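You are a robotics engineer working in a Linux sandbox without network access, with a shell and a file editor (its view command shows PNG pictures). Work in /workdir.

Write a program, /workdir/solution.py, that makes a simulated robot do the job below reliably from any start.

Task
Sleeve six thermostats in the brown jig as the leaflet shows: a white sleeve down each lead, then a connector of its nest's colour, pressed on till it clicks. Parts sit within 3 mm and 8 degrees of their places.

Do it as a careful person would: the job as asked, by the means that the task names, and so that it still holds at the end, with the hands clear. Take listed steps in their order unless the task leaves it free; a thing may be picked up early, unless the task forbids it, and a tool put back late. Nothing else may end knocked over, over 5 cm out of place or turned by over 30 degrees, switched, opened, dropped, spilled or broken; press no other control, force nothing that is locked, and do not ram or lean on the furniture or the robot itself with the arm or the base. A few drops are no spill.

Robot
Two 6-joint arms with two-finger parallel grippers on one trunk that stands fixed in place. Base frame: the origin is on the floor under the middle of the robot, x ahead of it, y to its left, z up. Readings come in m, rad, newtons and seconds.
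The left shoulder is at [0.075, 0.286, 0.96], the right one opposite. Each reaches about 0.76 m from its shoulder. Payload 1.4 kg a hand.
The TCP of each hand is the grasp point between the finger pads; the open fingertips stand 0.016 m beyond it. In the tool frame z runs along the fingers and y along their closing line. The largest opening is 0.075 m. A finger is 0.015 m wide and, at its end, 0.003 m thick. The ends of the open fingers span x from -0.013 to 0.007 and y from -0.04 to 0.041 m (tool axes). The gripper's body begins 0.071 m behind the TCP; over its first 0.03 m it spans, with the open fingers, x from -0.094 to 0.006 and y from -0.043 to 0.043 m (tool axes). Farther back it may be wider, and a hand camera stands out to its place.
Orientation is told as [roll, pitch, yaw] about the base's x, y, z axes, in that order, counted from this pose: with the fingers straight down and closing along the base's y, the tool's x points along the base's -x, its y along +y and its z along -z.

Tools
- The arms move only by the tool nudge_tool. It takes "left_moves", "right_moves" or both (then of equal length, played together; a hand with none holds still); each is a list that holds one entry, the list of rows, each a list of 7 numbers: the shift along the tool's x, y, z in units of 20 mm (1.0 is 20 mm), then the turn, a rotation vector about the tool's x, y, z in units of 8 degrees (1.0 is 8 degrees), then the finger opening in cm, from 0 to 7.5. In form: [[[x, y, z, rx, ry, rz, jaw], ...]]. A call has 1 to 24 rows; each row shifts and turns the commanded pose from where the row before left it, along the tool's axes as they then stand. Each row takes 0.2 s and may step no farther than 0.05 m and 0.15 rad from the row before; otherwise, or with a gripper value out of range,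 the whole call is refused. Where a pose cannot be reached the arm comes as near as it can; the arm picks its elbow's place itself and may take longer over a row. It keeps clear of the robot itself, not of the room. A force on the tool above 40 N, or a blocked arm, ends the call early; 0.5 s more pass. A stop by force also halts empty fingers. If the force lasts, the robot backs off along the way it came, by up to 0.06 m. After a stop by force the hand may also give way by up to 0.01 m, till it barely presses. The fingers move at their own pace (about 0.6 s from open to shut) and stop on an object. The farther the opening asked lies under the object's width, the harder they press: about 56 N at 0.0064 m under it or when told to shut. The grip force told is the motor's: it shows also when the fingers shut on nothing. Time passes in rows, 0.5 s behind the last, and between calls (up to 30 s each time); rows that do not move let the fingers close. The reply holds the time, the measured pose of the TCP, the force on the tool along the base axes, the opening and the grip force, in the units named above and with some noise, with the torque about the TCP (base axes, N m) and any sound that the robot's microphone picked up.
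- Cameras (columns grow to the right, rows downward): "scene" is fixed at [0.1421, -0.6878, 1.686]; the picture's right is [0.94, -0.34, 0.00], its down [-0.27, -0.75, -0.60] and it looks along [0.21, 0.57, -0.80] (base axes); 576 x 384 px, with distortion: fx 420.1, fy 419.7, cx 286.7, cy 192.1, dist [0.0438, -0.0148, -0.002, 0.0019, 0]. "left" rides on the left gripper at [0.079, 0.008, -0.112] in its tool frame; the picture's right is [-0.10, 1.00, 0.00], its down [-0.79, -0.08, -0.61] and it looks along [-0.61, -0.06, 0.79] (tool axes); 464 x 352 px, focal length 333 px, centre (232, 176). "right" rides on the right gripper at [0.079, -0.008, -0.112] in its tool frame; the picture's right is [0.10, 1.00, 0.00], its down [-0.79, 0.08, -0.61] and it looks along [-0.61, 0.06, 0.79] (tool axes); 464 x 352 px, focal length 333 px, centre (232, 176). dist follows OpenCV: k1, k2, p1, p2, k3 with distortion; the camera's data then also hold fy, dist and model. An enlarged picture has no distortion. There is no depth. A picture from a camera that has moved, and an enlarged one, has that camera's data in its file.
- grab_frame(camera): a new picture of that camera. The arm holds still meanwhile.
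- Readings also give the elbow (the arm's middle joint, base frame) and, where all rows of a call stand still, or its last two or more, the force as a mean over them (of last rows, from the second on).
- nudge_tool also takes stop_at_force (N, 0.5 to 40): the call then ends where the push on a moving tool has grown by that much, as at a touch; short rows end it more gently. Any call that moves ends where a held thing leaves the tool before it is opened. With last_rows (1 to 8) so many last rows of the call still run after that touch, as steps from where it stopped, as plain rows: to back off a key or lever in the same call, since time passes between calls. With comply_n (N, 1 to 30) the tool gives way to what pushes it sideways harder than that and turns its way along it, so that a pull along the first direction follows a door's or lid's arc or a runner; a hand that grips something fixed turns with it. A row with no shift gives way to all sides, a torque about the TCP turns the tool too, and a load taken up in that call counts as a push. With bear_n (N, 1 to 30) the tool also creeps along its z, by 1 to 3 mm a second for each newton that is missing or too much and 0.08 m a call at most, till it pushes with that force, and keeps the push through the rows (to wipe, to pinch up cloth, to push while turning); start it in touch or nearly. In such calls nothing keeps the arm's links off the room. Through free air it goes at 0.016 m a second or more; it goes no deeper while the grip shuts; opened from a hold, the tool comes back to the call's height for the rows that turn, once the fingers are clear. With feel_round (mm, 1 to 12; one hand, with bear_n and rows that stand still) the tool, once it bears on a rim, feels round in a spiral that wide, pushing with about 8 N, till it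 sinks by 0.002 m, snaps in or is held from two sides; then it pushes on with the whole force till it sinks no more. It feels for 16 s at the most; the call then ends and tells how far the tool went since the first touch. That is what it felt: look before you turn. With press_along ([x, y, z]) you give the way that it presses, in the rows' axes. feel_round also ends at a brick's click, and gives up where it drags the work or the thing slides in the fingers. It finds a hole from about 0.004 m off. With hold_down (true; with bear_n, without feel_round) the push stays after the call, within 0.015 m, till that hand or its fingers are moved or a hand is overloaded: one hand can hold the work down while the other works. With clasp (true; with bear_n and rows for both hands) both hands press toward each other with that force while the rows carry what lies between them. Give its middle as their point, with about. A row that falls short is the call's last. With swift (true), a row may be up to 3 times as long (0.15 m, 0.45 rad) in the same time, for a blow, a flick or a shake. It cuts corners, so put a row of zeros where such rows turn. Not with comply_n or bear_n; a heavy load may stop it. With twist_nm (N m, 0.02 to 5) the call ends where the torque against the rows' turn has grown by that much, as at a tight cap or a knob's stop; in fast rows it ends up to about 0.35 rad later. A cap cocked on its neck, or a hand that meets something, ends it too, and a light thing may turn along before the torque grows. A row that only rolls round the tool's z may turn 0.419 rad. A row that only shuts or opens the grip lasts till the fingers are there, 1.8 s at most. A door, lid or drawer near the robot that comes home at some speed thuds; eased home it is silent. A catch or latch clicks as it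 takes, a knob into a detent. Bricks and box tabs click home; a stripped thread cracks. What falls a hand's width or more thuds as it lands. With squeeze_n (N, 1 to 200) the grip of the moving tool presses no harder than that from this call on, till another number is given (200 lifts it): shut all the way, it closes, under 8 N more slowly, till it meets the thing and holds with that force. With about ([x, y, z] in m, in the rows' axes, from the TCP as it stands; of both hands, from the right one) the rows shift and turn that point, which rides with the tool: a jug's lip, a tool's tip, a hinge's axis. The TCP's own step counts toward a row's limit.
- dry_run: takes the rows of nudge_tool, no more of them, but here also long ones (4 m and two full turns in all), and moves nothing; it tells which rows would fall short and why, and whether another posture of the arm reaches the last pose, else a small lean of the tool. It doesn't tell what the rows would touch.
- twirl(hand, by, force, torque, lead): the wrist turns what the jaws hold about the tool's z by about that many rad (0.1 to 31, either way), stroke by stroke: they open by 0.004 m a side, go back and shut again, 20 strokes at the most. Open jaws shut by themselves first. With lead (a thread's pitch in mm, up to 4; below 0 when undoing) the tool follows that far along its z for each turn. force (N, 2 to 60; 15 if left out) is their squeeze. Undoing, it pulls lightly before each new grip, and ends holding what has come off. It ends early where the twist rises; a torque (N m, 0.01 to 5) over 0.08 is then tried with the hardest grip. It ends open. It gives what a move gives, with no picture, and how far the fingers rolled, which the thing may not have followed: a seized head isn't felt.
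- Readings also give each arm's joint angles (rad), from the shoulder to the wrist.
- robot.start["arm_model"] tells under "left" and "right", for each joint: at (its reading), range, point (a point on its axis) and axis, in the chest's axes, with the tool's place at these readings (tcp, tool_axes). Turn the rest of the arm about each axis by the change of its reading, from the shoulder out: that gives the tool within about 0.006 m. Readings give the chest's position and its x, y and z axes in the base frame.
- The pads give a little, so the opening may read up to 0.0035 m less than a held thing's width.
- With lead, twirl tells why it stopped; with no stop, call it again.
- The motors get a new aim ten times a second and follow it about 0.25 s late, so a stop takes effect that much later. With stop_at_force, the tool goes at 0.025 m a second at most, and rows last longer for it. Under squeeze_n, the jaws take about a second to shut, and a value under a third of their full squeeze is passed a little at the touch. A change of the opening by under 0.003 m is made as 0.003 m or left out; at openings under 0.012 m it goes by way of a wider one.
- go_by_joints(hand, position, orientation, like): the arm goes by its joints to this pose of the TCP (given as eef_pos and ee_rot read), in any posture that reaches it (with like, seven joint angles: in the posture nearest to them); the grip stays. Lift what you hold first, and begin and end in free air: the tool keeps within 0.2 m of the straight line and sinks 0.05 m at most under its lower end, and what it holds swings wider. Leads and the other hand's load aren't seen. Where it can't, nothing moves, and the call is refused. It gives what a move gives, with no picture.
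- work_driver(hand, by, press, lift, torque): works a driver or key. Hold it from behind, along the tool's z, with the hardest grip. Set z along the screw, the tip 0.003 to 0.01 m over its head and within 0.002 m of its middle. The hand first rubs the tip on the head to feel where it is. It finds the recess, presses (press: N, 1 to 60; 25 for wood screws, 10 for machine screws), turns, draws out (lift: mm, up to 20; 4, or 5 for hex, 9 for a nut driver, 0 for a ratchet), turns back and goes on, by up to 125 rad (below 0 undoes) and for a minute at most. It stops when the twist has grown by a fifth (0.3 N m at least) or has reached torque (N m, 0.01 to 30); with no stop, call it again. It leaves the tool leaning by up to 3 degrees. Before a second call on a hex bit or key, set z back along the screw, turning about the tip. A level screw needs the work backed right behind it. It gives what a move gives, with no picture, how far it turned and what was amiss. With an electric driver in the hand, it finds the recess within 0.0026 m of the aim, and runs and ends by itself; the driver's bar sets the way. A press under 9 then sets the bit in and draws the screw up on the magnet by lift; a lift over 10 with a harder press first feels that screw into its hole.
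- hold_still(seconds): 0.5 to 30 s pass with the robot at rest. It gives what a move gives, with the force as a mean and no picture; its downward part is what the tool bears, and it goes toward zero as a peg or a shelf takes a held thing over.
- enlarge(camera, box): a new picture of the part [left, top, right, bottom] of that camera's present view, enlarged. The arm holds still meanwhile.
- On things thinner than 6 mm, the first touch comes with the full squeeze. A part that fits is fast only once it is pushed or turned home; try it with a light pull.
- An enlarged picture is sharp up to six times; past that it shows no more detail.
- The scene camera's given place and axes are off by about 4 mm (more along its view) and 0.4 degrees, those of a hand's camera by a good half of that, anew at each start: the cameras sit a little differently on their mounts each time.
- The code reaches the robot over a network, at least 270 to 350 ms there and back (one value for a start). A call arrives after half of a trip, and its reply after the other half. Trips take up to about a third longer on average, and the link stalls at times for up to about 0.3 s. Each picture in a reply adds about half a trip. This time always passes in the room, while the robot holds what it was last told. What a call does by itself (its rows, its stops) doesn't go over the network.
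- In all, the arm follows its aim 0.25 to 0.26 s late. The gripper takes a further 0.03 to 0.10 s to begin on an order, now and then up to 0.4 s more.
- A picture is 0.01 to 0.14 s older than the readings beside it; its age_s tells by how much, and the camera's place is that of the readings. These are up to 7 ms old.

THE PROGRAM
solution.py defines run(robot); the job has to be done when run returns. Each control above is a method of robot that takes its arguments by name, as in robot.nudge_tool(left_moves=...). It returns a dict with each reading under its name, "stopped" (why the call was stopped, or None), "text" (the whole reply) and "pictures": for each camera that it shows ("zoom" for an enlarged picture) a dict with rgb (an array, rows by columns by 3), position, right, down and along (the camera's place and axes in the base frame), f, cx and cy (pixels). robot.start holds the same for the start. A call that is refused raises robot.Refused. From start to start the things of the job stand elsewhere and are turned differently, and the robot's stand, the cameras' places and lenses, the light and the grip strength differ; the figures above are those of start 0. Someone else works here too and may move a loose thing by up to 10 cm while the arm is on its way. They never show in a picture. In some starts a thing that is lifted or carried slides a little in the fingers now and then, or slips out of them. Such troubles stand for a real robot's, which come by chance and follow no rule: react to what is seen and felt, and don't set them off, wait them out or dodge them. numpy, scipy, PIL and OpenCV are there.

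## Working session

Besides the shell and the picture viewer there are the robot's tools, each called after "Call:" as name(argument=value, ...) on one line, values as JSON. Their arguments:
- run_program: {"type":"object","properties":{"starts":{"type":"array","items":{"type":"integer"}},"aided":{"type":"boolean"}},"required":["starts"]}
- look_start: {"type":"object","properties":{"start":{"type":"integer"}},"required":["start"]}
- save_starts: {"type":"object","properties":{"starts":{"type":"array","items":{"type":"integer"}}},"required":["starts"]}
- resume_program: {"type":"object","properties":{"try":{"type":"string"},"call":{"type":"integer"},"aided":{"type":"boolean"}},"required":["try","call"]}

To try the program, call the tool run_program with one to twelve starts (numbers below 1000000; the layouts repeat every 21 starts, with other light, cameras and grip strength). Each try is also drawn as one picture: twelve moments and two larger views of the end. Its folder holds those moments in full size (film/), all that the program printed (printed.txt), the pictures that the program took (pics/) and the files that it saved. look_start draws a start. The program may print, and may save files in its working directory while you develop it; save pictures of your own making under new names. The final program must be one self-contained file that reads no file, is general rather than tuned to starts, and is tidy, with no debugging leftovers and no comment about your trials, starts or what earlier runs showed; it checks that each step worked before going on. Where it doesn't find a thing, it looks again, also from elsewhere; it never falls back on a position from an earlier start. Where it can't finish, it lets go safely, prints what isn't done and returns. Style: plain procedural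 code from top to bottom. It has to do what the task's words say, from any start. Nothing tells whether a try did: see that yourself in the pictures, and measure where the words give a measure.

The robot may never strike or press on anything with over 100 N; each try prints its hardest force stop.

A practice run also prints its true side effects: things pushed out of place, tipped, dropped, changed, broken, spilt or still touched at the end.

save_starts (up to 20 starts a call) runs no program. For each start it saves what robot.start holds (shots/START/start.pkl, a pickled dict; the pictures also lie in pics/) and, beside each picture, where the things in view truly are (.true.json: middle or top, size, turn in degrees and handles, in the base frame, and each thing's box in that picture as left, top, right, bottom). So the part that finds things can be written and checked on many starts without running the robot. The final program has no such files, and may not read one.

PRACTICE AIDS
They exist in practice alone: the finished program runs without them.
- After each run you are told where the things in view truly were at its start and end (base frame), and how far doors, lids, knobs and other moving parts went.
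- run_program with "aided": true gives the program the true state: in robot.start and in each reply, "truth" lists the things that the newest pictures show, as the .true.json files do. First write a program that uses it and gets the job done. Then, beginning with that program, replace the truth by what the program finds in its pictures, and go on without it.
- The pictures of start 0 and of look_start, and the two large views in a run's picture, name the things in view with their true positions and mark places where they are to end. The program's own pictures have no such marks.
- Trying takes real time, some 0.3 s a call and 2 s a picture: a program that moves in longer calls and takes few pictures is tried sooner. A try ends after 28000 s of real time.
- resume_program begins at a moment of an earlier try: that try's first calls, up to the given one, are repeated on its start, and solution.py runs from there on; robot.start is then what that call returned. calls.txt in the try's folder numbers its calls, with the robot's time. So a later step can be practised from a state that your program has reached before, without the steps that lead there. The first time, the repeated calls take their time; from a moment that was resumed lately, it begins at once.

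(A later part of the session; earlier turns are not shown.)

```bash
cd /workdir && cat src/62_survey.py src/63_strays.py
```

```text
# ---------------------------------------------------------------- finding the parts

# The job lies within this part of the jig's frame; to the left of NEIGHBOUR another job's things begin.
WORK_AREA = np.array([(-0.35, -0.53), (0.39, 0.5)])
NEIGHBOUR = 0.43
LYING = turn([0, 90 * DEG, 0])


def loose(*kinds):
    return [part for part in world["parts"] if part["kind"] in kinds and not part.get("held") and "nest" not in part]


def forget(part):
    world["parts"] = [other for other in world["parts"] if other is not part]
    world["forgotten"].append(part)


def take_in(part):
    """Add a part to the known ones. If it was known at this place before, what went wrong with it then is kept."""
    for old in world["forgotten"]:
        if old["kind"] == part["kind"] and norm(middle_of(old) - middle_of(part)) < 15 * MM and stands(old) == stands(part):
            part.update({key: old[key] for key in ("fails", "hitches", "tried", "sights") if key in old})
    world["parts"].append(part)


def in_work_area(point):
    inside = local(world["jig"], point)[..., :2]
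    return np.all((inside > WORK_AREA[0]) & (inside < WORK_AREA[1]), -1)


def behind_something(eye, point):
    """Whether the line of sight to a point passes through the leaflet or the robot's stand."""
    line = point + np.linspace(0.01, 1, 150)[:, None] * (eye - point)
    return any(box_gap(line, *box).min() < 3 * MM for box in world["screens"])


def resting_place(view, pixel, height):
    """Where a thing is that shows at this pixel and is so high over what it lies on."""
    for level in (HOLDER_TOP, JIG_TOP):
        point = on_level(view, pixel, level + height)
        if support_under(point) == level:
            return point
    return on_level(view, pixel, TABLE + height)


def resting_parts(view, pixel, colour):
    """All the ways in which a part of this colour may rest so that its middle shows at the pixel."""
    yaws = yawed(np.arange(0, 360, 15) * DEG)
    ways = [("connector", CONNECTOR_RADIUS, axes) for axes in yaws[:12] @ LYING] + [("connector", 10 * MM, np.eye(3))]
    if colour == "yellow":
        ways += [("thermostat", 7 * MM, axes) for axes in yaws[:12]]
    return [dict(kind=kind, colour=colour, frame=(resting_place(view, pixel, height) - axes @ MIDDLES[kind], axes))
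            for kind, height, axes in ways]


def lead_shows(view, part):
    low, high = (placed(part["frame"], height * UP) for height in (14 * MM, 80 * MM))
    return find_rod(view, low, high, LEAD_RADIUS, 3 * MM, 3 * MM)[2]


def explain(view, pixel, colour, extent):
    """The parts that make up a patch of colour of about this extent, roughly."""
    guesses = resting_parts(view, pixel, colour)
    patch = cut_patch(view, guesses[0], extent + 8 * MM, 1500)
    if patch is None or patch["level"] < 0.2:
        return []
    weights, found = patch["weights"].copy(), []
    stamps = [paint(patch, guess["kind"], guess["frame"]).astype(np.float32) for guess in guesses]
    anchor = np.clip(project(patch, middle_of(guesses[0])).round(), 0, np.array(weights.shape[::-1]) - 1).astype(int)
    while len(found) < 3 and np.sum(patch["image"] * weights > 0.5) > (90 if found else 30) * (patch["scale"] * MM) ** 2:
        evidence, options = ((2 * patch["image"] - 1) * weights).astype(np.float32), {}
        for guess, stamp in zip(guesses, stamps):
            gain = cv2.filter2D(evidence, -1, stamp, anchor=tuple(anchor.tolist()), borderType=cv2.BORDER_CONSTANT)
            if gain.max() > options.get(guess["kind"], dict(gain=-np.inf))["gain"]:
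                shift = np.array(np.unravel_index(gain.argmax(), gain.shape)[::-1]) - anchor
                height = middle_of(guess)[2] - support_under(middle_of(guess))
                middle = resting_place(patch, project(patch, middle_of(guess)) + shift, height)
                frame = (guess["frame"][0] + middle - middle_of(guess), guess["frame"][1])
                options[guess["kind"]] = dict(guess, frame=frame, gain=gain.max(), match=gain.max() / stamp.sum())
        part = options["connector"]
        if colour == "yellow":
            # Brass is a much duller yellow than the connectors' plastic; a thermostat is also larger and has a lead.
            tone = np.percentile(patch["strength"][patch["image"] * weights > 0.25], 90)
            size = np.clip(options["thermostat"]["gain"] / max(part["gain"], 1), 0.5, 1.5)
            lead = lead_shows(view, options["thermostat"])
            if tone - 0.5 * size - 0.15 * (lead > 0.75) < 0.26:
                part = dict(options["thermostat"], lead=lead)
        if part["match"] < 0.3:
            break
        found.append(part)
        cover = paint(patch, part["kind"], part["frame"])
        weights *= cv2.dilate(cover, np.ones((3, 3), np.uint8), iterations=int(1.5 * MM * patch["scale"]) + 1) < 0.3
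    return [part for part in found if local(world["jig"], middle_of(part))[1] < NEIGHBOUR or part.get("lead", 0) > 0.6]


def off_settled_parts(view, colour):
    """Weights that leave out the parts of this colour that are fitted, and the brass of fallen thermostats."""
    free = view["free"].copy()
    for part in world["parts"]:
        if part.get("colour") == colour and not part.get("held") and ("nest" in part or not shows_colour(part)):
            half = (7, 7, 15) if part["kind"] == "connector" else (18, 18, 12)
            blank_out(free, view, placed(part["frame"], MIDDLES[part["kind"]] + block(*((-x, x) for x in half))))
    return free


def parts_in(view, colours=COLOURS):
    """The loose thermostats and connectors that a picture shows."""
    found = []
    for colour in colours:
        free = off_settled_parts(view, colour)
        mask = view[colour] * off_dots(dict(view, free=free), colour) > 0.5
        labels, count = ndimage.label(ndimage.binary_dilation(mask, iterations=2))
        for label in range(1, count + 1):
            pixels = np.argwhere((labels == label) & mask)[:, ::-1]
            point = resting_place(view, pixels.mean(0), 6 * MM)
            scale = pixels_per_metre(view, point)
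            if (len(pixels) < 10 or not 40 < len(pixels) / (scale * MM) ** 2 < 900 or not in_work_area(point)
                    or not in_picture(view, pixels).all() or behind_something(view["pose"][0], point)):
                continue
            alone = dict(view, free=free * ((labels == label) | (labels == 0)))
            found += explain(alone, pixels.mean(0), colour, norm(pixels - pixels.mean(0)).max() / scale)
    return found


def behind_an_arm(view, point):
    balls = np.vstack([balls_of(arm, tool_pose(arm), arm["opening"]) for arm in arms.values() if arm is not view["arm"]])
    return blocked(view["pose"][0], point, balls + [0, 0, 0, 0.02]).any()


def in_plain_view(view, part):
    middle = middle_of(part)
    wide, near = (project(view, middle + grid([-size, 0, size], [-size, 0, size])) for size in (22 * MM, 8 * MM))
    free = off_dots(dict(view, free=off_settled_parts(view, part["colour"])), part["colour"])
    return (in_picture(view, wide).all() and sample(view["free"], wide).min() > 0.5 and sample(free, near).min() > 0.5
            and not hidden(view["pose"][0], middle, [part]).any() and not behind_an_arm(view, middle))


def update_parts(view):
    """Bring what is known of the loose parts in line with a picture."""
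    found = parts_in(view)
    known = [part for part in loose(*KINDS) if shows_colour(part)]
    pairs = [(norm(flat(middle_of(old) - middle_of(new))), i, j) for i, old in enumerate(known) for j, new in enumerate(found)
             if old["colour"] == new["colour"]]
    olds, news = set(range(len(known))), set(range(len(found)))
    for distance, i, j in sorted(pairs):
        if i in olds and j in news and distance < 20 * MM:
            olds.remove(i)
            news.remove(j)
            old, detail = known[i], pixels_per_metre(view, middle_of(known[i]))
            if detail > old["detail"] or (distance > 8 * MM and view["arm"] and in_plain_view(view, old)):
                old.update(found[j], detail=detail, examined=None)
    for i in olds:
        if in_plain_view(view, known[i]):
            log("gone", known[i]["kind"], known[i]["colour"], middle_of(known[i]) * 1000) #dbg
            forget(known[i])
    for j in news:
        take_in(dict(found[j], detail=pixels_per_metre(view, middle_of(found[j]))))


def survey():
    """Look over the whole bench with the scene camera, piece by piece. Returns the pictures."""
    for arm in arms.values():
        park(arm)
    whole = camera_of(None)
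    places = placed(world["jig"], grid(*(np.arange(low, high, 0.03) for low, high in WORK_AREA.T), TABLE - JIG_TOP)).reshape(-1, 3)
    pixels = project(whole, places)
    open_ = in_picture(whole, pixels, 8) & [not behind_something(whole["pose"][0], place) for place in places]
    covers = np.all(abs(pixels[:, None] - pixels) < np.array(whole["rgb"].shape[1::-1]) / 6 - 12, -1)
    views = []
    while (covers & open_).sum(1).max() > 3:
        best = (covers & open_).sum(1).argmax()
        views.append(look(None, places[best], 3))
        update_parts(views[-1])
        open_ &= ~covers[best]
    return views


def best_eye(target, spare=(), unlike=(), elevation=70 * DEG):
    """The arm that gets a view of a place best."""
    return min(arms.values(), key=lambda arm: (view_for(arm, target, spare, unlike, elevation=elevation) or [99])[0]
               + 4 * norm(target - arm["base"]))


def go_and_look(arm, target, spare=(), unlike=(), margin=0.015, elevation=70 * DEG):
    """Bring a hand's camera over a place and take in what it shows. Returns the picture."""
    arm["jaw"] = max(arm["jaw"], 0.03)
    choice = view_for(arm, target, spare, unlike, margin, elevation)
    if choice is None:
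        raise Trouble("the %s hand cannot look there" % arm["side"])
    travel(arm, *choice[1])
    view = look(arm)
    locate_camera(view, 2 * DEG if len(arm["sightings"]) > 1 else 4 * DEG if arm["sightings"] else 7 * DEG)
    if arm["sightings"]:
        update_parts(view)
    return view


def reversed_frame(part):
    foot, axes = part["frame"]
    if part["kind"] == "thermostat":
        return foot, axes @ yawed(np.pi)
    return 2 * middle_of(part) - foot, axes @ turn([0, np.pi, 0])


def pin_shows(view, frame):
    """How much the place of a connector's pin stands out from what lies beside it (0 to 1)."""
    line = placed(frame, np.linspace(22, 24.5, 6)[:, None] * MM * UP)
    side = across_view(view, line[0], frame[1][:, 2])
    left, middle, right = (np.log(sample(view["rgb"], project(view, line[:, None] + np.array(offsets)[:, None] * MM * side)) + 15)
                           for offsets in ((-4, -3.5, -3), (-1, 0, 1), (3, 3.5, 4)))
    return ramp(np.minimum(norm(middle - left), norm(middle - right)).mean(), 0.1, 0.7)


def fit_either_way(views, part, ways, reach=3 * MM):
    """Fit a part both ways round. Returns the better frame, how well it fits, and by how much it is better."""
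    fits = [fit_part(views, part, ways, reach)]
    fits.append(fit_part(views, dict(part, frame=reversed_frame(dict(part, frame=fits[0][0]))), ways, 2 * MM))
    scores = [quality + (part["kind"] == "connector") * 0.15 * np.mean([pin_shows(view, frame) for view in views])
              for frame, quality in fits]
    log("  either", [view["n"] for view in views], part["kind"], np.array([f[1] for f in fits]), np.array(scores)) #dbg
    return *fits[int(scores[1] > scores[0])], abs(scores[1] - scores[0])


def doubt_part(part, complaint):
    """Give up on a look at a part; the second time in a row, give up on its being there."""
    part["unseen"] = part.get("unseen", 0) + 1
    if part["unseen"] > 1:
        forget(part)
    raise Trouble("a %s %s" % (part["kind"], complaint))


def sights_to_avoid(part):
    return part.get("sights", [])[-2:] if part.get("fails", 0) + part.get("hitches", 0) > 1 else []


def note_sight(part, view):
    part["sights"] = part.get("sights", []) + [unit(middle_of(part) - view["pose"][0])]


def close_up(arm, part, unlike):
    """An enlarged picture of a loose part from above, and the part as it roughly shows there."""
    note_sight(part, go_and_look(arm, middle_of(part), [part], unlike))
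    if not any(part is other for other in world["parts"]):
        raise Trouble("a %s is no longer where it was" % part["kind"])
    view = look_closely(arm, middle_of(part), 0.1)
    found = [other for other in parts_in(view, [part["colour"]]) if norm(middle_of(other) - middle_of(part)) < 25 * MM]
    if not found:
        doubt_part(part, "does not show where it should")
    return view, min(found, key=lambda other: norm(middle_of(other) - middle_of(part)))


def near_a_step(point):
    return any(box_gap(point, frame, low, np.add(high, 0.1 * UP)) < 15 * MM for frame, low, high in world["supports"])


def examine(arm, part):
    """Find exactly how a loose thermostat or connector lies."""
    view, rough = close_up(arm, part, sights_to_avoid(part))
    views, ways = [view], ON_LEVEL
    sights = [unit(middle_of(rough) - view["pose"][0])]
    if rough["kind"] == "connector" and not stands(rough) and near_a_step(middle_of(rough)):
        second, other = close_up(arm, part, sights)
        sights.append(unit(middle_of(other) - second["pose"][0]))
        squares = [np.eye(3) - np.outer(sight, sight) for sight in sights]
        middle = np.linalg.solve(sum(squares), squares[0] @ view["pose"][0] + squares[1] @ second["pose"][0])
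        if support_under(middle) == JIG_TOP and middle[2] > TABLE + 9 * MM:
            views = [view, second]
            ways = freedom(5 * MM * np.eye(3), 0.2 * rough["frame"][1].T[:2])
        else:
            level = HOLDER_TOP if middle[2] > TABLE + 15 * MM else TABLE
            middle = on_level(view, project(view, middle_of(rough)), level + CONNECTOR_RADIUS)
        rough["frame"] = (rough["frame"][0] + middle - middle_of(rough), rough["frame"][1])
    frame, quality, _ = fit_either_way([unhidden(one, part) for one in views], rough, ways)
    part.update(kind=rough["kind"], frame=frame, detail=pixels_per_metre(view, frame[0]))
    log("examined", part["kind"], part["colour"], middle_of(part) * 1000, heading(frame[1][:, 0 if stands(part) else 2]) / DEG, frame[1][2, 2], quality) #dbg
    if quality < 0.55:
        doubt_part(part, "could not be made out")
    part.update(unseen=0, examined=arm["side"])


def examine_holder(arm, sleeve):
    """Find the holder anew as this hand's camera has it, and with it the sleeves that stand in it."""
    holder = world["holder"]
    go_and_look(arm, holder[0], loose("sleeve"), sights_to_avoid(sleeve))
    view = look_closely(arm, holder[0], 0.24)
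    note_sight(sleeve, view)
    x, share = fit_level(view, HOLDER_EDGES, np.r_[holder[0][:2], heading(holder[1][:, 0])], HOLDER_TOP, (16, 8, 4, 2, 2))
    log("holder", view["n"], (x[:2] - holder[0][:2]) / MM, share) #dbg
    if share > 0.4:
        holder = level_frame(x, HOLDER_TOP)
    for part in loose("sleeve"):
        if "hole" in part:
            part["frame"] = (placed(holder, part["hole"] - HOLE_DEPTH * UP), holder[1])
    sleeve["examined"] = arm["side"]


# ---------------------------------------------------------------- sleeves and thermostats that have fallen

# The pale stretch of a part's axis.
PALE = dict(sleeve=(0, SLEEVE_LENGTH), thermostat=(9 * MM, LEAD_TOP - 1 * MM))
# How high the axis of a part is that lies flat.
LYING_HEIGHTS = dict(sleeve=SLEEVE_RADIUS, thermostat=9 * MM)


def pale_ends(part):
    return placed(part["frame"], np.outer(PALE[part["kind"]], UP))


def trace_rod(pale, middle, along, mm):
    """The ends and the width of the pale streak that runs through a pixel; mm is a millimetre in pixels."""
    stations, offsets = np.arange(-100, 100, 0.5) * mm, np.arange(-6, 6.1, 0.2) * mm
    for _ in range(3):
        across = np.array([-along[1], along[0]])
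        strip = sample(pale, middle + stations[:, None, None] * along + offsets[:, None] * across)
        core = strip[:, abs(offsets) < 0.9 * mm].max(1)
        runs = ndimage.label(ndimage.binary_closing(core > 0.45 * np.median(core[abs(stations) < 6 * mm]), np.ones(7)))[0]
        run = (runs == runs[len(runs) // 2]) & (runs > 0)
        if run.sum() < 10:
            return None
        profile = np.median(strip[run], 0)
        hump = ndimage.label(profile > 0.5 * profile[abs(offsets) < 2 * mm].max())[0]
        band = hump == hump[np.argmax(profile * (abs(offsets) < 2 * mm))]
        weights = strip[run] * ndimage.binary_dilation(band, iterations=4) + 1e-6
        slope, offset = np.polyfit(stations[run], weights @ offsets / weights.sum(1), 1)
        ends = middle + np.outer(stations[run][[0, -1]], along + slope * across) + offset * across
        middle, along = ends.mean(0), unit(ends[1] - ends[0])
    return ends, band.sum() * 0.2 * mm


def streaks_in(view, known):
    """The ends and the thickness of the pale streaks in a picture that are not those of known parts."""
    mm = MM * view["f"] / norm(on_level(view, np.array(view["rgb"].shape[1::-1]) / 2, TABLE) - view["pose"][0])
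    white = cv2.GaussianBlur(view["rgb"].min(2), (0, 0), 0.6)
    ground = cv2.morphologyEx(white, cv2.MORPH_OPEN, cv2.getStructuringElement(cv2.MORPH_ELLIPSE, (2 * int(5 * mm) + 3,) * 2))
    pale = (white - ground) * view["free"]
    pixels = np.argwhere(pale > 25 + 0.3 * ground)[::max(int(mm * mm / 2), 1), ::-1].astype(float)
    angles, found = yawed(np.arange(0, 180, 2) * DEG)[:, :2, :2], []
    for _ in range(40):
        if len(pixels) < 15:
            break
        cells = np.floor(pixels @ angles / (np.array([30, 2.5]) * mm)).astype(int)
        codes, counts = np.unique((np.arange(len(angles))[:, None] * 1000 + cells[..., 0] + 500) * 10000 + cells[..., 1] + 5000, return_counts=True)
        best = codes[counts.argmax()] // 10000000
        seed = np.all(cells[best] == (codes[counts.argmax()] // 10000 % 1000 - 500, codes[counts.argmax()] % 10000 - 5000), 1)
        rod = trace_rod(pale, pixels[seed].mean(0), angles[best][:, 0], mm)
        pixels = pixels[~seed & (rod is None or rod_gap(pixels, *rod[0], rod[1] / 2 + mm) > 0)]
        if rod and norm(rod[0][1] - rod[0][0]) > 20 * mm and not any(is_streak_of(view, rod[0], part) for part in known):
            found.append((rod[0], rod[1] / mm * MM))
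    return found


def is_streak_of(view, ends, part):
    if part["kind"] not in PALE or part.get("held"):
        return False
    return rod_gap(ends, *project(view, pale_ends(part)), 7 * MM * pixels_per_metre(view, middle_of(part))).max() < 0


def rod_between(kind, lower, upper):
    """A sleeve or a thermostat that has its upper end here and points away from the lower one."""
    axis = UP if unit(upper - lower)[2] > 0.96 else unit(upper - lower)
    across = unit(np.cross((1e-3, 0, 1), axis))
    frame = (upper - PALE[kind][1] * axis, np.stack([across, np.cross(axis, across), axis], 1))
    return dict(kind=kind, frame=frame, colour="yellow" if kind == "thermostat" else None, detail=0)


def strays_in(view):
    """What else may be a sleeve or a thermostat in a picture: its ends there, and where they are if it lies flat."""
    found = []
    for pixels, _ in streaks_in(view, world["parts"]):
        ends = np.array([resting_place(view, pixel, 5 * MM) for pixel in pixels])
        if (30 * MM < norm(ends[1] - ends[0]) < 0.2 and in_work_area(ends).all() and local(world["jig"], ends)[:, 1].min() < NEIGHBOUR
                and not behind_something(view["pose"][0], ends.mean(0)) and not behind_an_arm(view, ends.mean(0))):
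            found.append(dict(view=view, pixels=pixels, ends=ends))
    return found


def streaks_near(view, ends, part):
    """The streaks of a picture that come near to a line, each with how far it is from that on the whole."""
    line, scale = project(view, np.linspace(*ends, 30)), pixels_per_metre(view, ends.mean(0))
    streaks = streaks_in(view, [other for other in world["parts"] if other is not part])
    gaps = [rod_gap(line, *pixels, 0) / scale for pixels, _ in streaks]
    return [(*streak, gap.mean()) for streak, gap in zip(streaks, gaps) if gap.min() < 20 * MM]


def meeting_points(views, streaks):
    """The two points that show as the ends of two streaks, and how far the pictures disagree on them."""
    planes = []
    for view, pixels in zip(views, streaks):
        sights = rays(view, pixels)
        normal = unit(np.cross(*sights))
        planes.append([(normal, 0.3 * np.cross(normal, sight)) for sight in sights])
    planes = np.concatenate(planes, 1)
    places = dot(planes, np.repeat([view["pose"][0] for view in views], 2, 0))
    points = np.array([np.linalg.lstsq(rows, values, rcond=None)[0] for rows, values in zip(planes, places)])
    return points, norm(dot(planes, points[:, None]) - places).sum() / 0.3


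def case_shows(view, end, outward):
    """How much there is of brass and of edges where a thermostat's case would be if this were the foot of its lead."""
    side = across_view(view, end, outward)
    spots = end + np.linspace(-4, 16, 41)[:, None, None] * MM * outward + np.array([-8, -6, -4, 4, 6, 8])[:, None] * MM * side
    pixels = project(view, spots)
    strip = np.log(sample(cv2.GaussianBlur(view["rgb"], (0, 0), 1), pixels) + 15)
    change = norm(strip[3:] - strip[:-3])
    edges = np.sort((change / (change + 0.15)).mean(1))[-12:].mean()
    brass = ramp(sample(-view["cold"], pixels), 0.25, 0.5) * (sample(view["grey"], pixels) < 170)
    return edges + brass.mean()


def rod_in_two_views(views, options):
    """The sleeve or thermostat that best explains one of the streaks of each of two pictures; None if none does."""
    best = (0.05, None, None)
    for first, thick, gap in options[0]:
        for second, thick_too, gap_too in options[1]:
            kind = "sleeve" if thick + thick_too > 7.4 * MM else "thermostat"
            for way in (1, -1):
                ends, miss = meeting_points(views, (first, second[::way]))
                short = PALE[kind][1] - PALE[kind][0] - norm(ends[1] - ends[0])
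                doubt = miss + max(0.7 * short, -short) + 0.3 * (gap + gap_too)
                log("    rod", kind, ends.ravel() * 1000, np.array([miss, short, gap, gap_too, thick, thick_too, doubt]) * 1000) #dbg
                if ends[:, 2].min() > TABLE - 6 * MM and (ends[:, 2] - support_under(ends)).min() < 22 * MM and doubt < best[0]:
                    best = (doubt, kind, ends[np.argsort(ends[:, 2])])
    _, kind, ends = best
    if kind is None:
        return None
    axis, floor = unit(ends[1] - ends[0]), support_under(ends)
    if axis[2] > 0.7:
        return rod_between(kind, *ends)
    if floor[0] == floor[1] and axis[2] < 0.125 and abs(ends[:, 2].mean() - floor[0] - LYING_HEIGHTS[kind]) < 9 * MM:
        ends = on_level(views[1], project(views[1], ends), floor[0] + LYING_HEIGHTS[kind])
    if kind == "thermostat":
        cases = [sum(case_shows(view, end, way * axis) for view in views) for end, way in zip(ends, (-1, 1))]
        log("    cases", np.array(cases)) #dbg
        return rod_between(kind, *ends[::1 if cases[0] > cases[1] else -1])
    ends = ends[np.argsort(ends[:, 0])]
    return rod_between(kind, ends[0], ends.mean(0) + SLEEVE_LENGTH / 2 * unit(ends[1] - ends[0]))


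def find_rod_near(arm, ends, part=None, unlike=()):
    """Look from two sides at a pale streak that is about here. Returns the part that it is, or None."""
    views, options = [], []
    for _ in range(2):
        go_and_look(arm, ends.mean(0), [part], unlike)
        views.append(look_closely(arm, ends.mean(0), 0.2))
        options.append(streaks_near(views[-1], ends, part))
        log("  streaks", views[-1]["n"], len(options[-1])) #dbg
        if not options[-1]:
            return None
        sights = rays(views[-1], min(options[-1], key=lambda streak: streak[2])[0])
        middle, along = unit(sights.sum(0)), unit(sights[1] - sights[0])
        unlike = list(unlike) + [unit(middle + slope * along) for slope in (-0.7, 0, 0.7)]
    return rod_in_two_views(views, options)


def examine_rod(arm, part):
    """Find exactly how a sleeve or a thermostat lies that has fallen. A sleeve is taken the other way round each time."""
    found = find_rod_near(arm, pale_ends(part), part, sights_to_avoid(part))
    note_sight(part, camera_of(arm))
    if found is None or found["kind"] != part["kind"]:
        doubt_part(part, "does not show where it should")
    part.update(frame=found["frame"], unseen=0, examined=arm["side"])
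    if part["kind"] == "sleeve" and not stands(part) and int(part.get("fails", 0)) % 3 == 2:
        part["frame"] = reversed_frame(part)
    log("examined rod", part["kind"], pale_ends(part).ravel() * 1000) #dbg


def follow_streaks(views, kind, checked):
    """Look into the pale streaks of some pictures while a part of this kind is missing or a bit of brass may be a fallen one."""
    strays = sum((strays_in(view) for view in views), [])
    for stray in sorted(strays, key=lambda one: abs(norm(one["ends"][1] - one["ends"][0]) - 75 * MM))[:8]:
        ends = stray["ends"]
        brass = [part for part in loose(*KINDS) if part.get("colour") == "yellow" and shows_colour(part)
                 and norm(flat(ends - middle_of(part))).min() < 20 * MM]
        new = (all(norm(ends.mean(0) - place) > 20 * MM for place in checked)
               and not any(is_streak_of(stray["view"], stray["pixels"], part) for part in world["parts"]))
        if new and (lacking(kind) or brass and kind == "thermostat"):
            checked.append(ends.mean(0))
            arm = best_eye(ends.mean(0))
            found = find_rod_near(arm, ends)
            log("STRAY", ends.ravel() * 1000, found and (found["kind"], (pale_ends(found).ravel() * 1000).round())) #dbg
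            if found:
                for part in loose(*KINDS):
                    if found["kind"] == "thermostat" and part.get("colour") == "yellow" and norm(middle_of(part) - middle_of(found)) < 16 * MM:
                        forget(part)
                take_in(found)
```

```bash
cd /workdir && cat src/65_plan.py
```

```text
# ---------------------------------------------------------------- choosing poses

CAMERA_PLACE = np.array([0.079, 0, -0.112])
WATCHING_JAW = 0.05
# How much wider than a part the fingers may open for it, with the cost of that, by whether the part stands.
SLACKS = {True: ((20 * MM, 0), (14 * MM, 1)), False: ((11 * MM, 0), (5 * MM, 0.7))}


def combinations(*choices):
    return [values.ravel() for values in np.meshgrid(*choices, indexing="ij")]


def pitch_of(axes):
    return np.arctan2(-axes[..., 2, 0], -axes[..., 2, 2])


def strain(arm, p, axes):
    """What it costs to work near the joints' stops; infinite out of reach."""
    room = joint_room(arm, p, axes)
    return np.where(room > 0.06, 3 * np.maximum(0.35 - room, 0), np.inf)


def blocked(eyes, spots, balls):
    """For each camera place (rows) and spot (columns), whether one of some balls comes between them."""
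    spots = np.reshape(spots, (-1, 1, 3))
    ways, offsets = np.reshape(eyes, (-1, 1, 1, 3)) - spots, balls[:, :3] - spots
    nearest = np.clip(dot(offsets, ways) / dot(ways, ways), 0, 1)[..., None] * ways
    return (norm(offsets - nearest) - balls[:, 3]).min(-1) < 0.5 * MM


def hidden(eyes, spots, spare):
    """The same for the things on the bench."""
    spots = np.reshape(spots, (-1, 1, 3))
    ways = np.reshape(eyes, (-1, 1, 1, 3)) - spots
    return room_gap(spots + np.linspace(0, 1, 50)[4:, None] ** 2 * ways, spare).min(-1) < 1.5 * MM


def balls_of(arm, pose, opening):
    middles, radii = arm_balls(arm, pose[0][None], pose[1][None])
    fingers = finger_balls(opening)
    return np.vstack([np.c_[middles[0], radii], np.c_[placed(pose, fingers[:, :3]), fingers[:, 3]]])


def viewpoints(arm, target, elevations, distances, sideways=(0,)):
    """Tool poses that have the target in the free half of the camera's picture, with the ways they look."""
    yaw, elevation, distance, aside = combinations(np.arange(0, 360, 15) * DEG, np.array(elevations) * DEG, distances, sideways)
    axes = tool_axes(yaw, 66 * DEG - elevation)
    sight = dot(axes @ arm["mount"][1], unit(np.array([0, -0.25, 1]) + np.outer(aside, (1, 0, 0)))[:, None])
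    p = target - distance[:, None] * sight - axes @ arm["mount"][0]
    first = posture(arm, *tool_pose(arm))[0]
    cost = strain(arm, p, axes) + 0.25 * norm(posture(arm, p, axes)[0] - first) + abs(aside)
    return p, axes, sight, distance, cost


def likeness(sights, others):
    """How nearly each line of sight repeats one of some others: 0 from 35 degrees apart on, 1 if it is the same."""
    return sum(ramp(sights @ other, np.cos(35 * DEG), 1) for other in others)


def view_for(arm, target, spare=(), unlike=(), margin=0.015, elevation=70 * DEG):
    """A pose above all things from which the camera sees a place well, with its cost; None if there is none."""
    p, axes, sight, distance, cost = viewpoints(arm, target, (30, 40, 50, 60, 70), (0.24, 0.28, 0.33, 0.39, 0.46, 0.55), (0, 0.3, -0.3))
    cost = cost + 6 * distance + 4 * abs(np.sin(elevation) + sight[:, 2]) + 3.6 * likeness(sight, unlike)
    cost[lowest_point(arm, p, axes) < CRUISE - 0.025 + margin] = np.inf
    some = np.argsort(cost)[:min(200, np.isfinite(cost).sum())]
    if len(some):
        some = some[np.minimum(*clearance(arm, p[some], axes[some], 0.075, alone=True)) > margin]
    if not len(some):
        return None
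    spots = target + np.array([(0, 0, 0), (9, 9, 0), (9, -9, 0), (-9, 9, 0), (-9, -9, 0)]) * MM
    eyes = target - distance[some, None] * sight[some]
    total = cost[some] + 0.6 * hidden(eyes, spots, spare).sum(1) + 0.6 * in_line(eyes, target, spare)
    best = some[total.argmin()]
    return total.min(), (p[best], axes[best])


def watch_poses(arm, part, nest, pose, unlike=()):
    """Poses, each with its cost, from which the other hand sees this one fit a part from this pose on; the best first."""
    kind = part["kind"]
    watcher, target = other_arm(arm), work_spots(kind, nest).mean(0)
    drop, elevation, elevations = dict(thermostat=(0.015, 42, (30, 40, 50, 60)), sleeve=(0.09, 28, (5, 12, 20, 30, 40, 50)),
                                       connector=(0.05, 14, (5, 12, 20, 30, 40)))[kind]
    p, axes, sight, distance, cost = viewpoints(watcher, target, elevations, (0.2, 0.25, 0.3, 0.36, 0.43, 0.51, 0.6), (0, 0.35, -0.35))
    cost = cost + 3 * distance + 4 * abs(sight[:, 2] + np.sin(elevation * DEG)) + 3 * likeness(sight, unlike)
    some = np.flatnonzero(np.isfinite(cost))
    cost[some] += watching_cost(target - distance[some, None] * sight[some], arm, part, nest, pose)
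    order = np.argsort(cost)[:np.isfinite(cost).sum()]
    for first in range(0, len(order), 100):
        some = order[first:first + 100]
        gaps = [arms_gap(watcher, p[some], axes[some], WATCHING_JAW, arm, (pose[0] + rise * UP, pose[1])) - 0.012
                for rise in (-drop, 0, 0.06)]
        gaps += clearance(watcher, p[some], axes[some], WATCHING_JAW, alone=True)
        for i in some[np.min(gaps, 0) > 0.015]:
            yield cost[i], (p[i], axes[i])


def in_line(eyes, tip, spare):
    """For each camera place, whether another upright part stands so nearly in line with a lead that it could be taken for it."""
    offsets = np.array([flat(part["frame"][0] - tip) for part in world["parts"]
                        if stands(part) and not part.get("held") and not any(part is other for other in spare)]).reshape(-1, 3)
    return (abs(unit(np.cross(UP, tip - np.reshape(eyes, (-1, 3)))) @ offsets[norm(offsets) < 0.12].T) < 10 * MM).any(1)


def work_spots(kind, nest):
    """What a camera has to see while a part is fitted."""
    if kind == "thermostat":
        return placed(nest_frame(nest), block((-10, 10), (-5, 5), (20,)))
    return lead_tip(nest) + np.outer((10, -5, -25), MM * UP)


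def before_the_paper(eyes, spot):
    """For each camera place, whether the white leaflet lies behind a spot."""
    beyond = spot + unit(spot - np.reshape(eyes, (-1, 1, 3))) * np.arange(0.02, 0.7, 0.02)[:, None]
    return ((box_gap(beyond, *world["screens"][-1]) < 0) & (beyond[..., 2] > TABLE - 0.01)).any(1)


def own_sight_cost(arm, part, nest, pose):
    """How ill the holding hand's own camera sees the lead."""
    if part["kind"] == "thermostat":
        return 0
    eye, spots, spare = camera_pose(arm, pose)[0], work_spots(part["kind"], nest), [part] + in_nest(nest)
    return (4 * hidden(eye, spots, spare).any() + 3 * in_line(eye, spots[0], spare)[0]
            + 2 * (part["kind"] == "sleeve") * before_the_paper(eye, spots[0])[0])


def watching_cost(eyes, arm, part, nest, pose):
    """How ill cameras at these places tell what the holding hand's own camera cannot; infinite if they do not see the work."""
    kind, eyes = part["kind"], np.reshape(eyes, (-1, 3))
    spots, spare = work_spots(kind, nest), [part] + in_nest(nest)
    own, hand = camera_pose(arm, pose)[0], balls_of(arm, pose, WIDTHS[kind])
    apart = abs(np.cross(unit(flat(spots[0] - eyes)), unit(flat(spots[0] - own)))[:, 2])
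    blind, cost = (hidden(eyes, spots, spare) | blocked(eyes, spots, hand)).any(1) | (apart < 0.45), 5 * (1 - apart)
    if kind != "thermostat":
        blind |= in_line(eyes, spots[0], spare)
    if kind == "sleeve":
        cost += 1.5 * before_the_paper(eyes, spots[0])
    if kind == "connector":
        rim = lead_tip(nest) + 14 * MM * UP + np.outer((-1, 1), CONNECTOR_RADIUS * unit(flat(pose[1][:, 2])))
        blind |= blocked(eyes + 25 * MM * UP, rim, hand).any(1)
    return np.where(blind, np.inf, cost)


def stands(part):
    return part["frame"][1][2, 2] > 0.7


def shows_colour(part):
    """Whether a part is known by its colour; the others are known by a pale streak."""
    return part["kind"] == "connector" or part["kind"] == "thermostat" and stands(part)


def support_under(points):
    """Height of what things at these places lie on."""
    height = TABLE
    for frame, low, high in world["supports"]:
        inside = local(frame, points)[..., :2]
        height = np.where(np.all((inside > low[:2]) & (inside < high[:2]), -1), frame[0][2], height)
    return height


def tip_depth(axes, opening):
    """How far the lowest corner of the fingertips is under the TCP."""
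    ends = axes[..., 2, :] @ (np.array([(-6, 0, 16), (7, 0, 16)]) * MM).T
    return abs(axes[..., 2, 1]) * (opening / 2 + 3 * MM) - ends.min(-1)


def grasps(part, exact):
    """Tool poses in which the fingers lie round a part, what speaks against each, and how wide the part is for them.

    exact asks for those in which the part can be fitted; the others only do to move it about.
    """
    foot, axis, kind = part["frame"][0], part["frame"][1][:, 2], part["kind"]
    if stands(part):
        heights = dict(thermostat=(32, 45, 60, 75, 86), sleeve=(38, 46, 54), connector=(17,))[kind]
        height, yaw, pitch = combinations(np.array(heights) * MM, np.arange(0, 360, 10) * DEG, np.arange(-20, 86, 7.5) * DEG)
        axes = turn(np.cross(UP, axis)) @ tool_axes(yaw, pitch)
        p, width = foot + height[:, None] * axis, np.full(len(height), WIDTHS[kind])
        cost = 25 * (height - height.min()) + 1.5 * abs(pitch - 22 * DEG)
    else:
        any_how, across = kind == "connector" and not exact, unit(np.cross(UP, axis))
        places = dict(thermostat=(35, 55, 72), sleeve=(40, 52), connector=(15.5, 12) + (6, 19) * any_how)[kind]
        # Fingers that come down off centre roll a connector away from a wall.
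        place, way, pitch, lean, aside = combinations(np.array(places) * MM, (0, np.pi), np.arange(-45, 61, 7.5) * DEG,
                                                      np.array((0, 12, -12) + (24, -24) * (not exact)) * DEG,
                                                      np.array((0,) + (2, -2, 4.5, -4.5) * any_how) * MM)
        cost = 100 * abs(place - place[0]) * (kind == "connector") + abs(pitch + 15 * DEG) + 20 * lean ** 2 + 700 * abs(aside)
        spot, width = foot + np.outer(place, axis) + np.outer(aside, across), np.full(len(cost), WIDTHS[kind])
        axes = turn(lean[:, None] * unit(flat(axis))) @ tool_axes(heading(axis) + way, pitch)
        if any_how:
            aside, way, pitch = combinations(np.arange(-4, 5, 2) * MM, (np.pi / 2, -np.pi / 2), np.arange(-30, 41, 10) * DEG)
            spot = np.vstack([spot, foot + CONNECTOR_LENGTH / 2 * axis + np.outer(aside, across)])
            axes = np.vstack([axes, tool_axes(heading(axis) + way, pitch)])
            cost, width = np.r_[cost, 2.5 + 200 * abs(aside) + abs(pitch)], np.r_[width, np.full(len(aside), CONNECTOR_LENGTH)]
        p = spot - 13 * MM * axes[..., 2]
        floor = support_under(spot) + 0.5 * MM + tip_depth(axes, width + 5 * MM)
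        higher = np.maximum(floor - p[:, 2], -2 * MM / abs(axes[:, 2, 2]))
        # Leaning fingers rise along themselves, so that the part stays midway between them.
        upward = unit(UP - axes[:, 2, 1:2] * axes[:, :, 1])
        p = p + upward * (higher / upward[:, 2])[:, None]
        cost = cost + 400 * np.maximum(higher - 1.5 * MM, 0)
    cost = cost + sum(1.5 * ramp(np.sum(axes * tried, (1, 2)), 2.7, 3) for tried in part.get("tried", []))
    if exact:
        eye = p + axes @ CAMERA_PLACE - foot
        elevation = np.arcsin(unit(eye) @ axis)
        beside_fingers = np.arccos(dot(unit(-eye), axes[..., 2]))
        if kind == "thermostat":
            cost[(beside_fingers < 15 * DEG) | (elevation < 24 * DEG) | (not stands(part))] = np.inf
        else:
            cost[(elevation > 58 * DEG) | (dot(foot - p, axes[..., 0]) < 0)] = np.inf
    return p, axes, cost, width


def crowding(arm, p, axes, opening, spare, lifts):
    """What it costs to have the hand near things in this pose and above it; infinite if it is too near."""
    lifts = np.array(lifts) * MM
    near, far = clearance(arm, p + lifts[:, None] * UP, np.array([axes] * len(lifts)), opening, spare, alone=True)
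    if near.min() < 1.2 * MM or far.min() < 4 * MM:
        return np.inf
    return 0.25 * max(5 - near[1:].min() / MM, 0) + 0.12 * max(15 - far.min() / MM, 0)


def goal_strain(arm, grips, goals, rise):
    """What it costs to bring a part down to each goal (columns) with each grip (rows)."""
    p, axes = tool_for(goals, (grips[0][:, None], grips[1][:, None]))
    return goals[2] + strain(arm, p, axes) + strain(arm, p + rise * UP, axes)


def free_grasps(arm, part, p, axes, cost, width):
    """The numbers of the cheapest grasps that have room for the hand, a few hundred at most."""
    order, free = np.argsort(cost)[:np.isfinite(cost).sum()], []
    for first in range(0, len(order), 200):
        for size in np.unique(width) if len(free) < 150 else []:
            some = order[first:first + 200][width[order[first:first + 200]] == size]
            if len(some):
                near, far = clearance(arm, p[some] + 2 * MM * UP, axes[some], size + SLACKS[stands(part)][-1][0], [part], True)
                free += list(some[(near > 1.2 * MM) & (far > 4 * MM)])
    return np.array(free, int)


def choose_move(part, goals, rise, exact=True, sides=SIDES, judge=None):
    """The best way to bring a part to one of the goals (origins, axes, costs), coming down to it by rise.

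    judge(arm, pose, number) may add a cost for coming in to a goal in a pose. Returns the arm, the pose and the opening
    with which it takes the part, how it then has it, and the goal; or None.
    """
    held, options = part.get("held"), []
    if held:
        grips, width = (part["grip"][0][None], part["grip"][1][None]), [arms[held]["width"]]
    else:
        p, axes, cost, width = grasps(part, exact)
        grips = grip_of((p, axes), part)
    for side in [held] if held else sides:
        start, some = np.zeros(1), np.zeros(1, int)
        if not held:
            start = cost + strain(arms[side], p, axes) + strain(arms[side], p + 0.025 * UP, axes)
            if len(goals[2]) < 10:
                start[np.isinf(goal_strain(arms[side], grips, goals, rise).min(1))] = np.inf
            some = free_grasps(arms[side], part, p, axes, start, width)
        if len(some):
            total = start[some, None] + goal_strain(arms[side], (grips[0][some], grips[1][some]), goals, rise)
            options += [(total[i, j], side, some[i], j) for i, j in np.argwhere(np.isfinite(total))]
    best, takes, misses, checks = (np.inf, None), {}, {}, 0
    for total, side, i, j in sorted(options):
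        if total >= best[0] or checks > (250 if best[0] < total + 3 else 1200):
            break
        if misses.get((side, i), 0) > (400 if held else 15):
            continue
        arm, grip = dict(arms[side], load=None), (grips[0][i], grips[1][i])
        if (side, i) not in takes:
            checks += 1
            takes[side, i] = (0, 0) if held else min(
                (crowding(arm, p[i], axes[i], width[i] + slack, [part], (2, 6, 25, 55, 90)) + extra, width[i] + slack)
                for slack, extra in SLACKS[stands(part)])
        total += takes[side, i][0]
        if total < best[0]:
            checks += 1
            there = tool_for((goals[0][j], goals[1][j]), grip)
            total += crowding(arm, *there, max(width[i] + 0.009, 0.016), [part], (2, 6, 30, 60, 90))
            over = (there[0] + (rise - 2 * MM) * UP, there[1])
            total += judge(arms[side], over, j) if judge and total < best[0] else 0
            misses[side, i] = misses.get((side, i), 0) + 1
            if total < best[0]:
                best = (total, dict(arm=arms[side], grip=grip, opening=takes[side, i][1], width=width[i], cost=total, goal=j,
                                    frame=(goals[0][j], goals[1][j]), over=over, pose=None if held else (p[i], axes[i])))
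    return best[1]


def nest_frame(nest):
    """Where a thermostat is to sit: its screw toward the end of the jig that the leaflet shows it facing."""
    return placed(world["jig"], (0, NEST_Y[nest], NEST_FLOOR - JIG_TOP)), world["jig"][1] @ yawed(-90 * DEG)


def lead_tip(nest):
    return nest_frame(nest)[0] + LEAD_TOP * UP


def fitted_frame(kind, nest):
    foot, axes = nest_frame(nest)
    return foot + dict(thermostat=0, sleeve=SLEEVE_FOOT, connector=LEAD_TOP - CONNECTOR_DEPTH)[kind] * UP, axes


def fitting_goals(part, nests, costs=None):
    """The frames in which a part may be let go at these nests, as choose_move takes them; how high it has to come in over
    them; and the nest of each."""
    kind = part["kind"]
    nest, yaw = combinations(nests, [0] if kind == "thermostat" else np.arange(0, 360, 7.5) * DEG)
    feet = np.array([fitted_frame(kind, i)[0] for i in nest])
    if kind == "sleeve":
        feet[:, 2] += 3 * MM if "hole" in part else 50 * MM
    rise = 15 * MM + (0 if kind == "thermostat" else lead_tip(0)[2] - feet[0, 2])
    return (feet, nest_frame(0)[1] @ yawed(yaw), np.zeros(len(nest)) if costs is None else costs[nest]), rise, nest


def plan_fitting(part, nests, costs, failures=(), sides=SIDES):
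    """The best way to bring a part to one of these nests so that it can be fitted and watched; None if there is none.

    failures holds the moves that did not work before.
    """
    goals, rise, nest_of = fitting_goals(part, nests, costs)
    judged = []

    def like(arm, pose, nest, move, angle):
        return move["arm"] is arm and move["nest"] == nest and norm(turn_of(pose[1] @ move["over"][1].T)) < angle

    def judge(arm, pose, number):
        nest = nest_of[number]
        known = [move["cost"] for move in judged if like(arm, pose, nest, move, 16 * DEG)]
        if not known:
            known = [next(watch_poses(arm, part, nest, pose), [10])[0] if len(judged) < 40 else 10]
            judged.append(dict(arm=arm, nest=nest, over=pose, cost=known[0]))
        again = sum((move["nest"] == nest) + like(arm, pose, nest, move, 25 * DEG) for move in failures)
        return max(known[0] - 3, 0) + own_sight_cost(arm, part, nest, pose) + again

    move = choose_move(part, goals, rise, True, sides, judge)
    return move and dict(move, nest=nest_of[move["goal"]])


def when_jig_is_full(function, *arguments):
    """What a function gives if all thermostats stand in the jig with their sleeves and connectors."""
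    parts = world["parts"]
    world["parts"] = loose("connector") + [dict(kind=kind, frame=fitted_frame(kind, nest), nest=nest)
                                           for nest in range(6) for kind in ("thermostat", "sleeve")]
    try:
        return function(*arguments)
    finally:
        world["parts"] = parts


def onward_cost(part, frames, nests):
    """For level frames on the bench, about what it would cost to fit the part from there."""
    example = dict(part, frame=(frames[0][0], frames[1][0]), tried=[])
    p, axes, cost, _ = grasps(example, True)
    some = np.flatnonzero(cost < (np.inf if stands(example) else 1.2))[::11 if stands(example) else 1]
    grips, cost = grip_of((p[some], axes[some]), example), cost[some]
    p, axes = tool_for(frames, (grips[0][:, None], grips[1][:, None]))
    goals, rise, _ = fitting_goals(part, nests)
    best, each = np.full(len(frames[0]), 12.0), np.arange(len(frames[0]))
    for arm in arms.values():
        total = (cost + goal_strain(arm, grips, goals, rise).min(1))[:, None] + strain(arm, p, axes)
        i = total.argmin(0)
        far = clearance(dict(arm, load=None), p[i, each], axes[i, each], 0.02, [part], True)[1]
        best = np.minimum(best, total[i, each] + 6 * ramp(-far, -0.03, 0))
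    return best


def bench_goals(part, nests):
    """Free places to which a part may be moved, with what it would cost to fit it from there."""
    kind = part["kind"]
    xs = np.r_[np.arange(-0.22, -0.06, 0.035), 0.07, 0.105]
    spots = placed(world["jig"], grid(xs, np.arange(-0.16, 0.3, 0.045), TABLE - JIG_TOP)).reshape(-1, 3)
    others = np.array([middle_of(other) for other in world["parts"] if other is not part and not other.get("held")] + [UP])
    room = np.minimum(norm(flat(spots[:, None] - others)).min(1) - 15 * MM,
                      np.min([box_gap(spots + height * UP, *box) for box in world["boxes"] for height in (0.01, 0.06)], 0))
    needed = 50 * MM if kind == "sleeve" else 30 * MM
    spots, room = spots[room > needed], room[room > needed]
    if not len(spots):
        raise Trouble("there is no free place on the bench")
    i, yaw = combinations(np.arange(len(spots)), np.arange(0, 360, 30) * DEG)
    feet, axes = spots[i], yawed(yaw)
    if kind == "connector" or kind == "sleeve" and not stands(dict(frame=part["origin"] if part.get("held") else part["frame"])):
        axes = axes @ LYING
        feet = feet + (WIDTHS[kind] / 2 + 3 * MM) * UP - axes @ MIDDLES[kind]
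    if kind == "connector":
        onward = when_jig_is_full(onward_cost, part, (feet, axes), nests)
    else:
        onward = onward_cost(part, (feet, axes), nests)
    return feet, axes, 1.5 * onward + 30 * np.maximum(0.06 - room[i], 0) + norm(spots[i] - middle_of(part))
```

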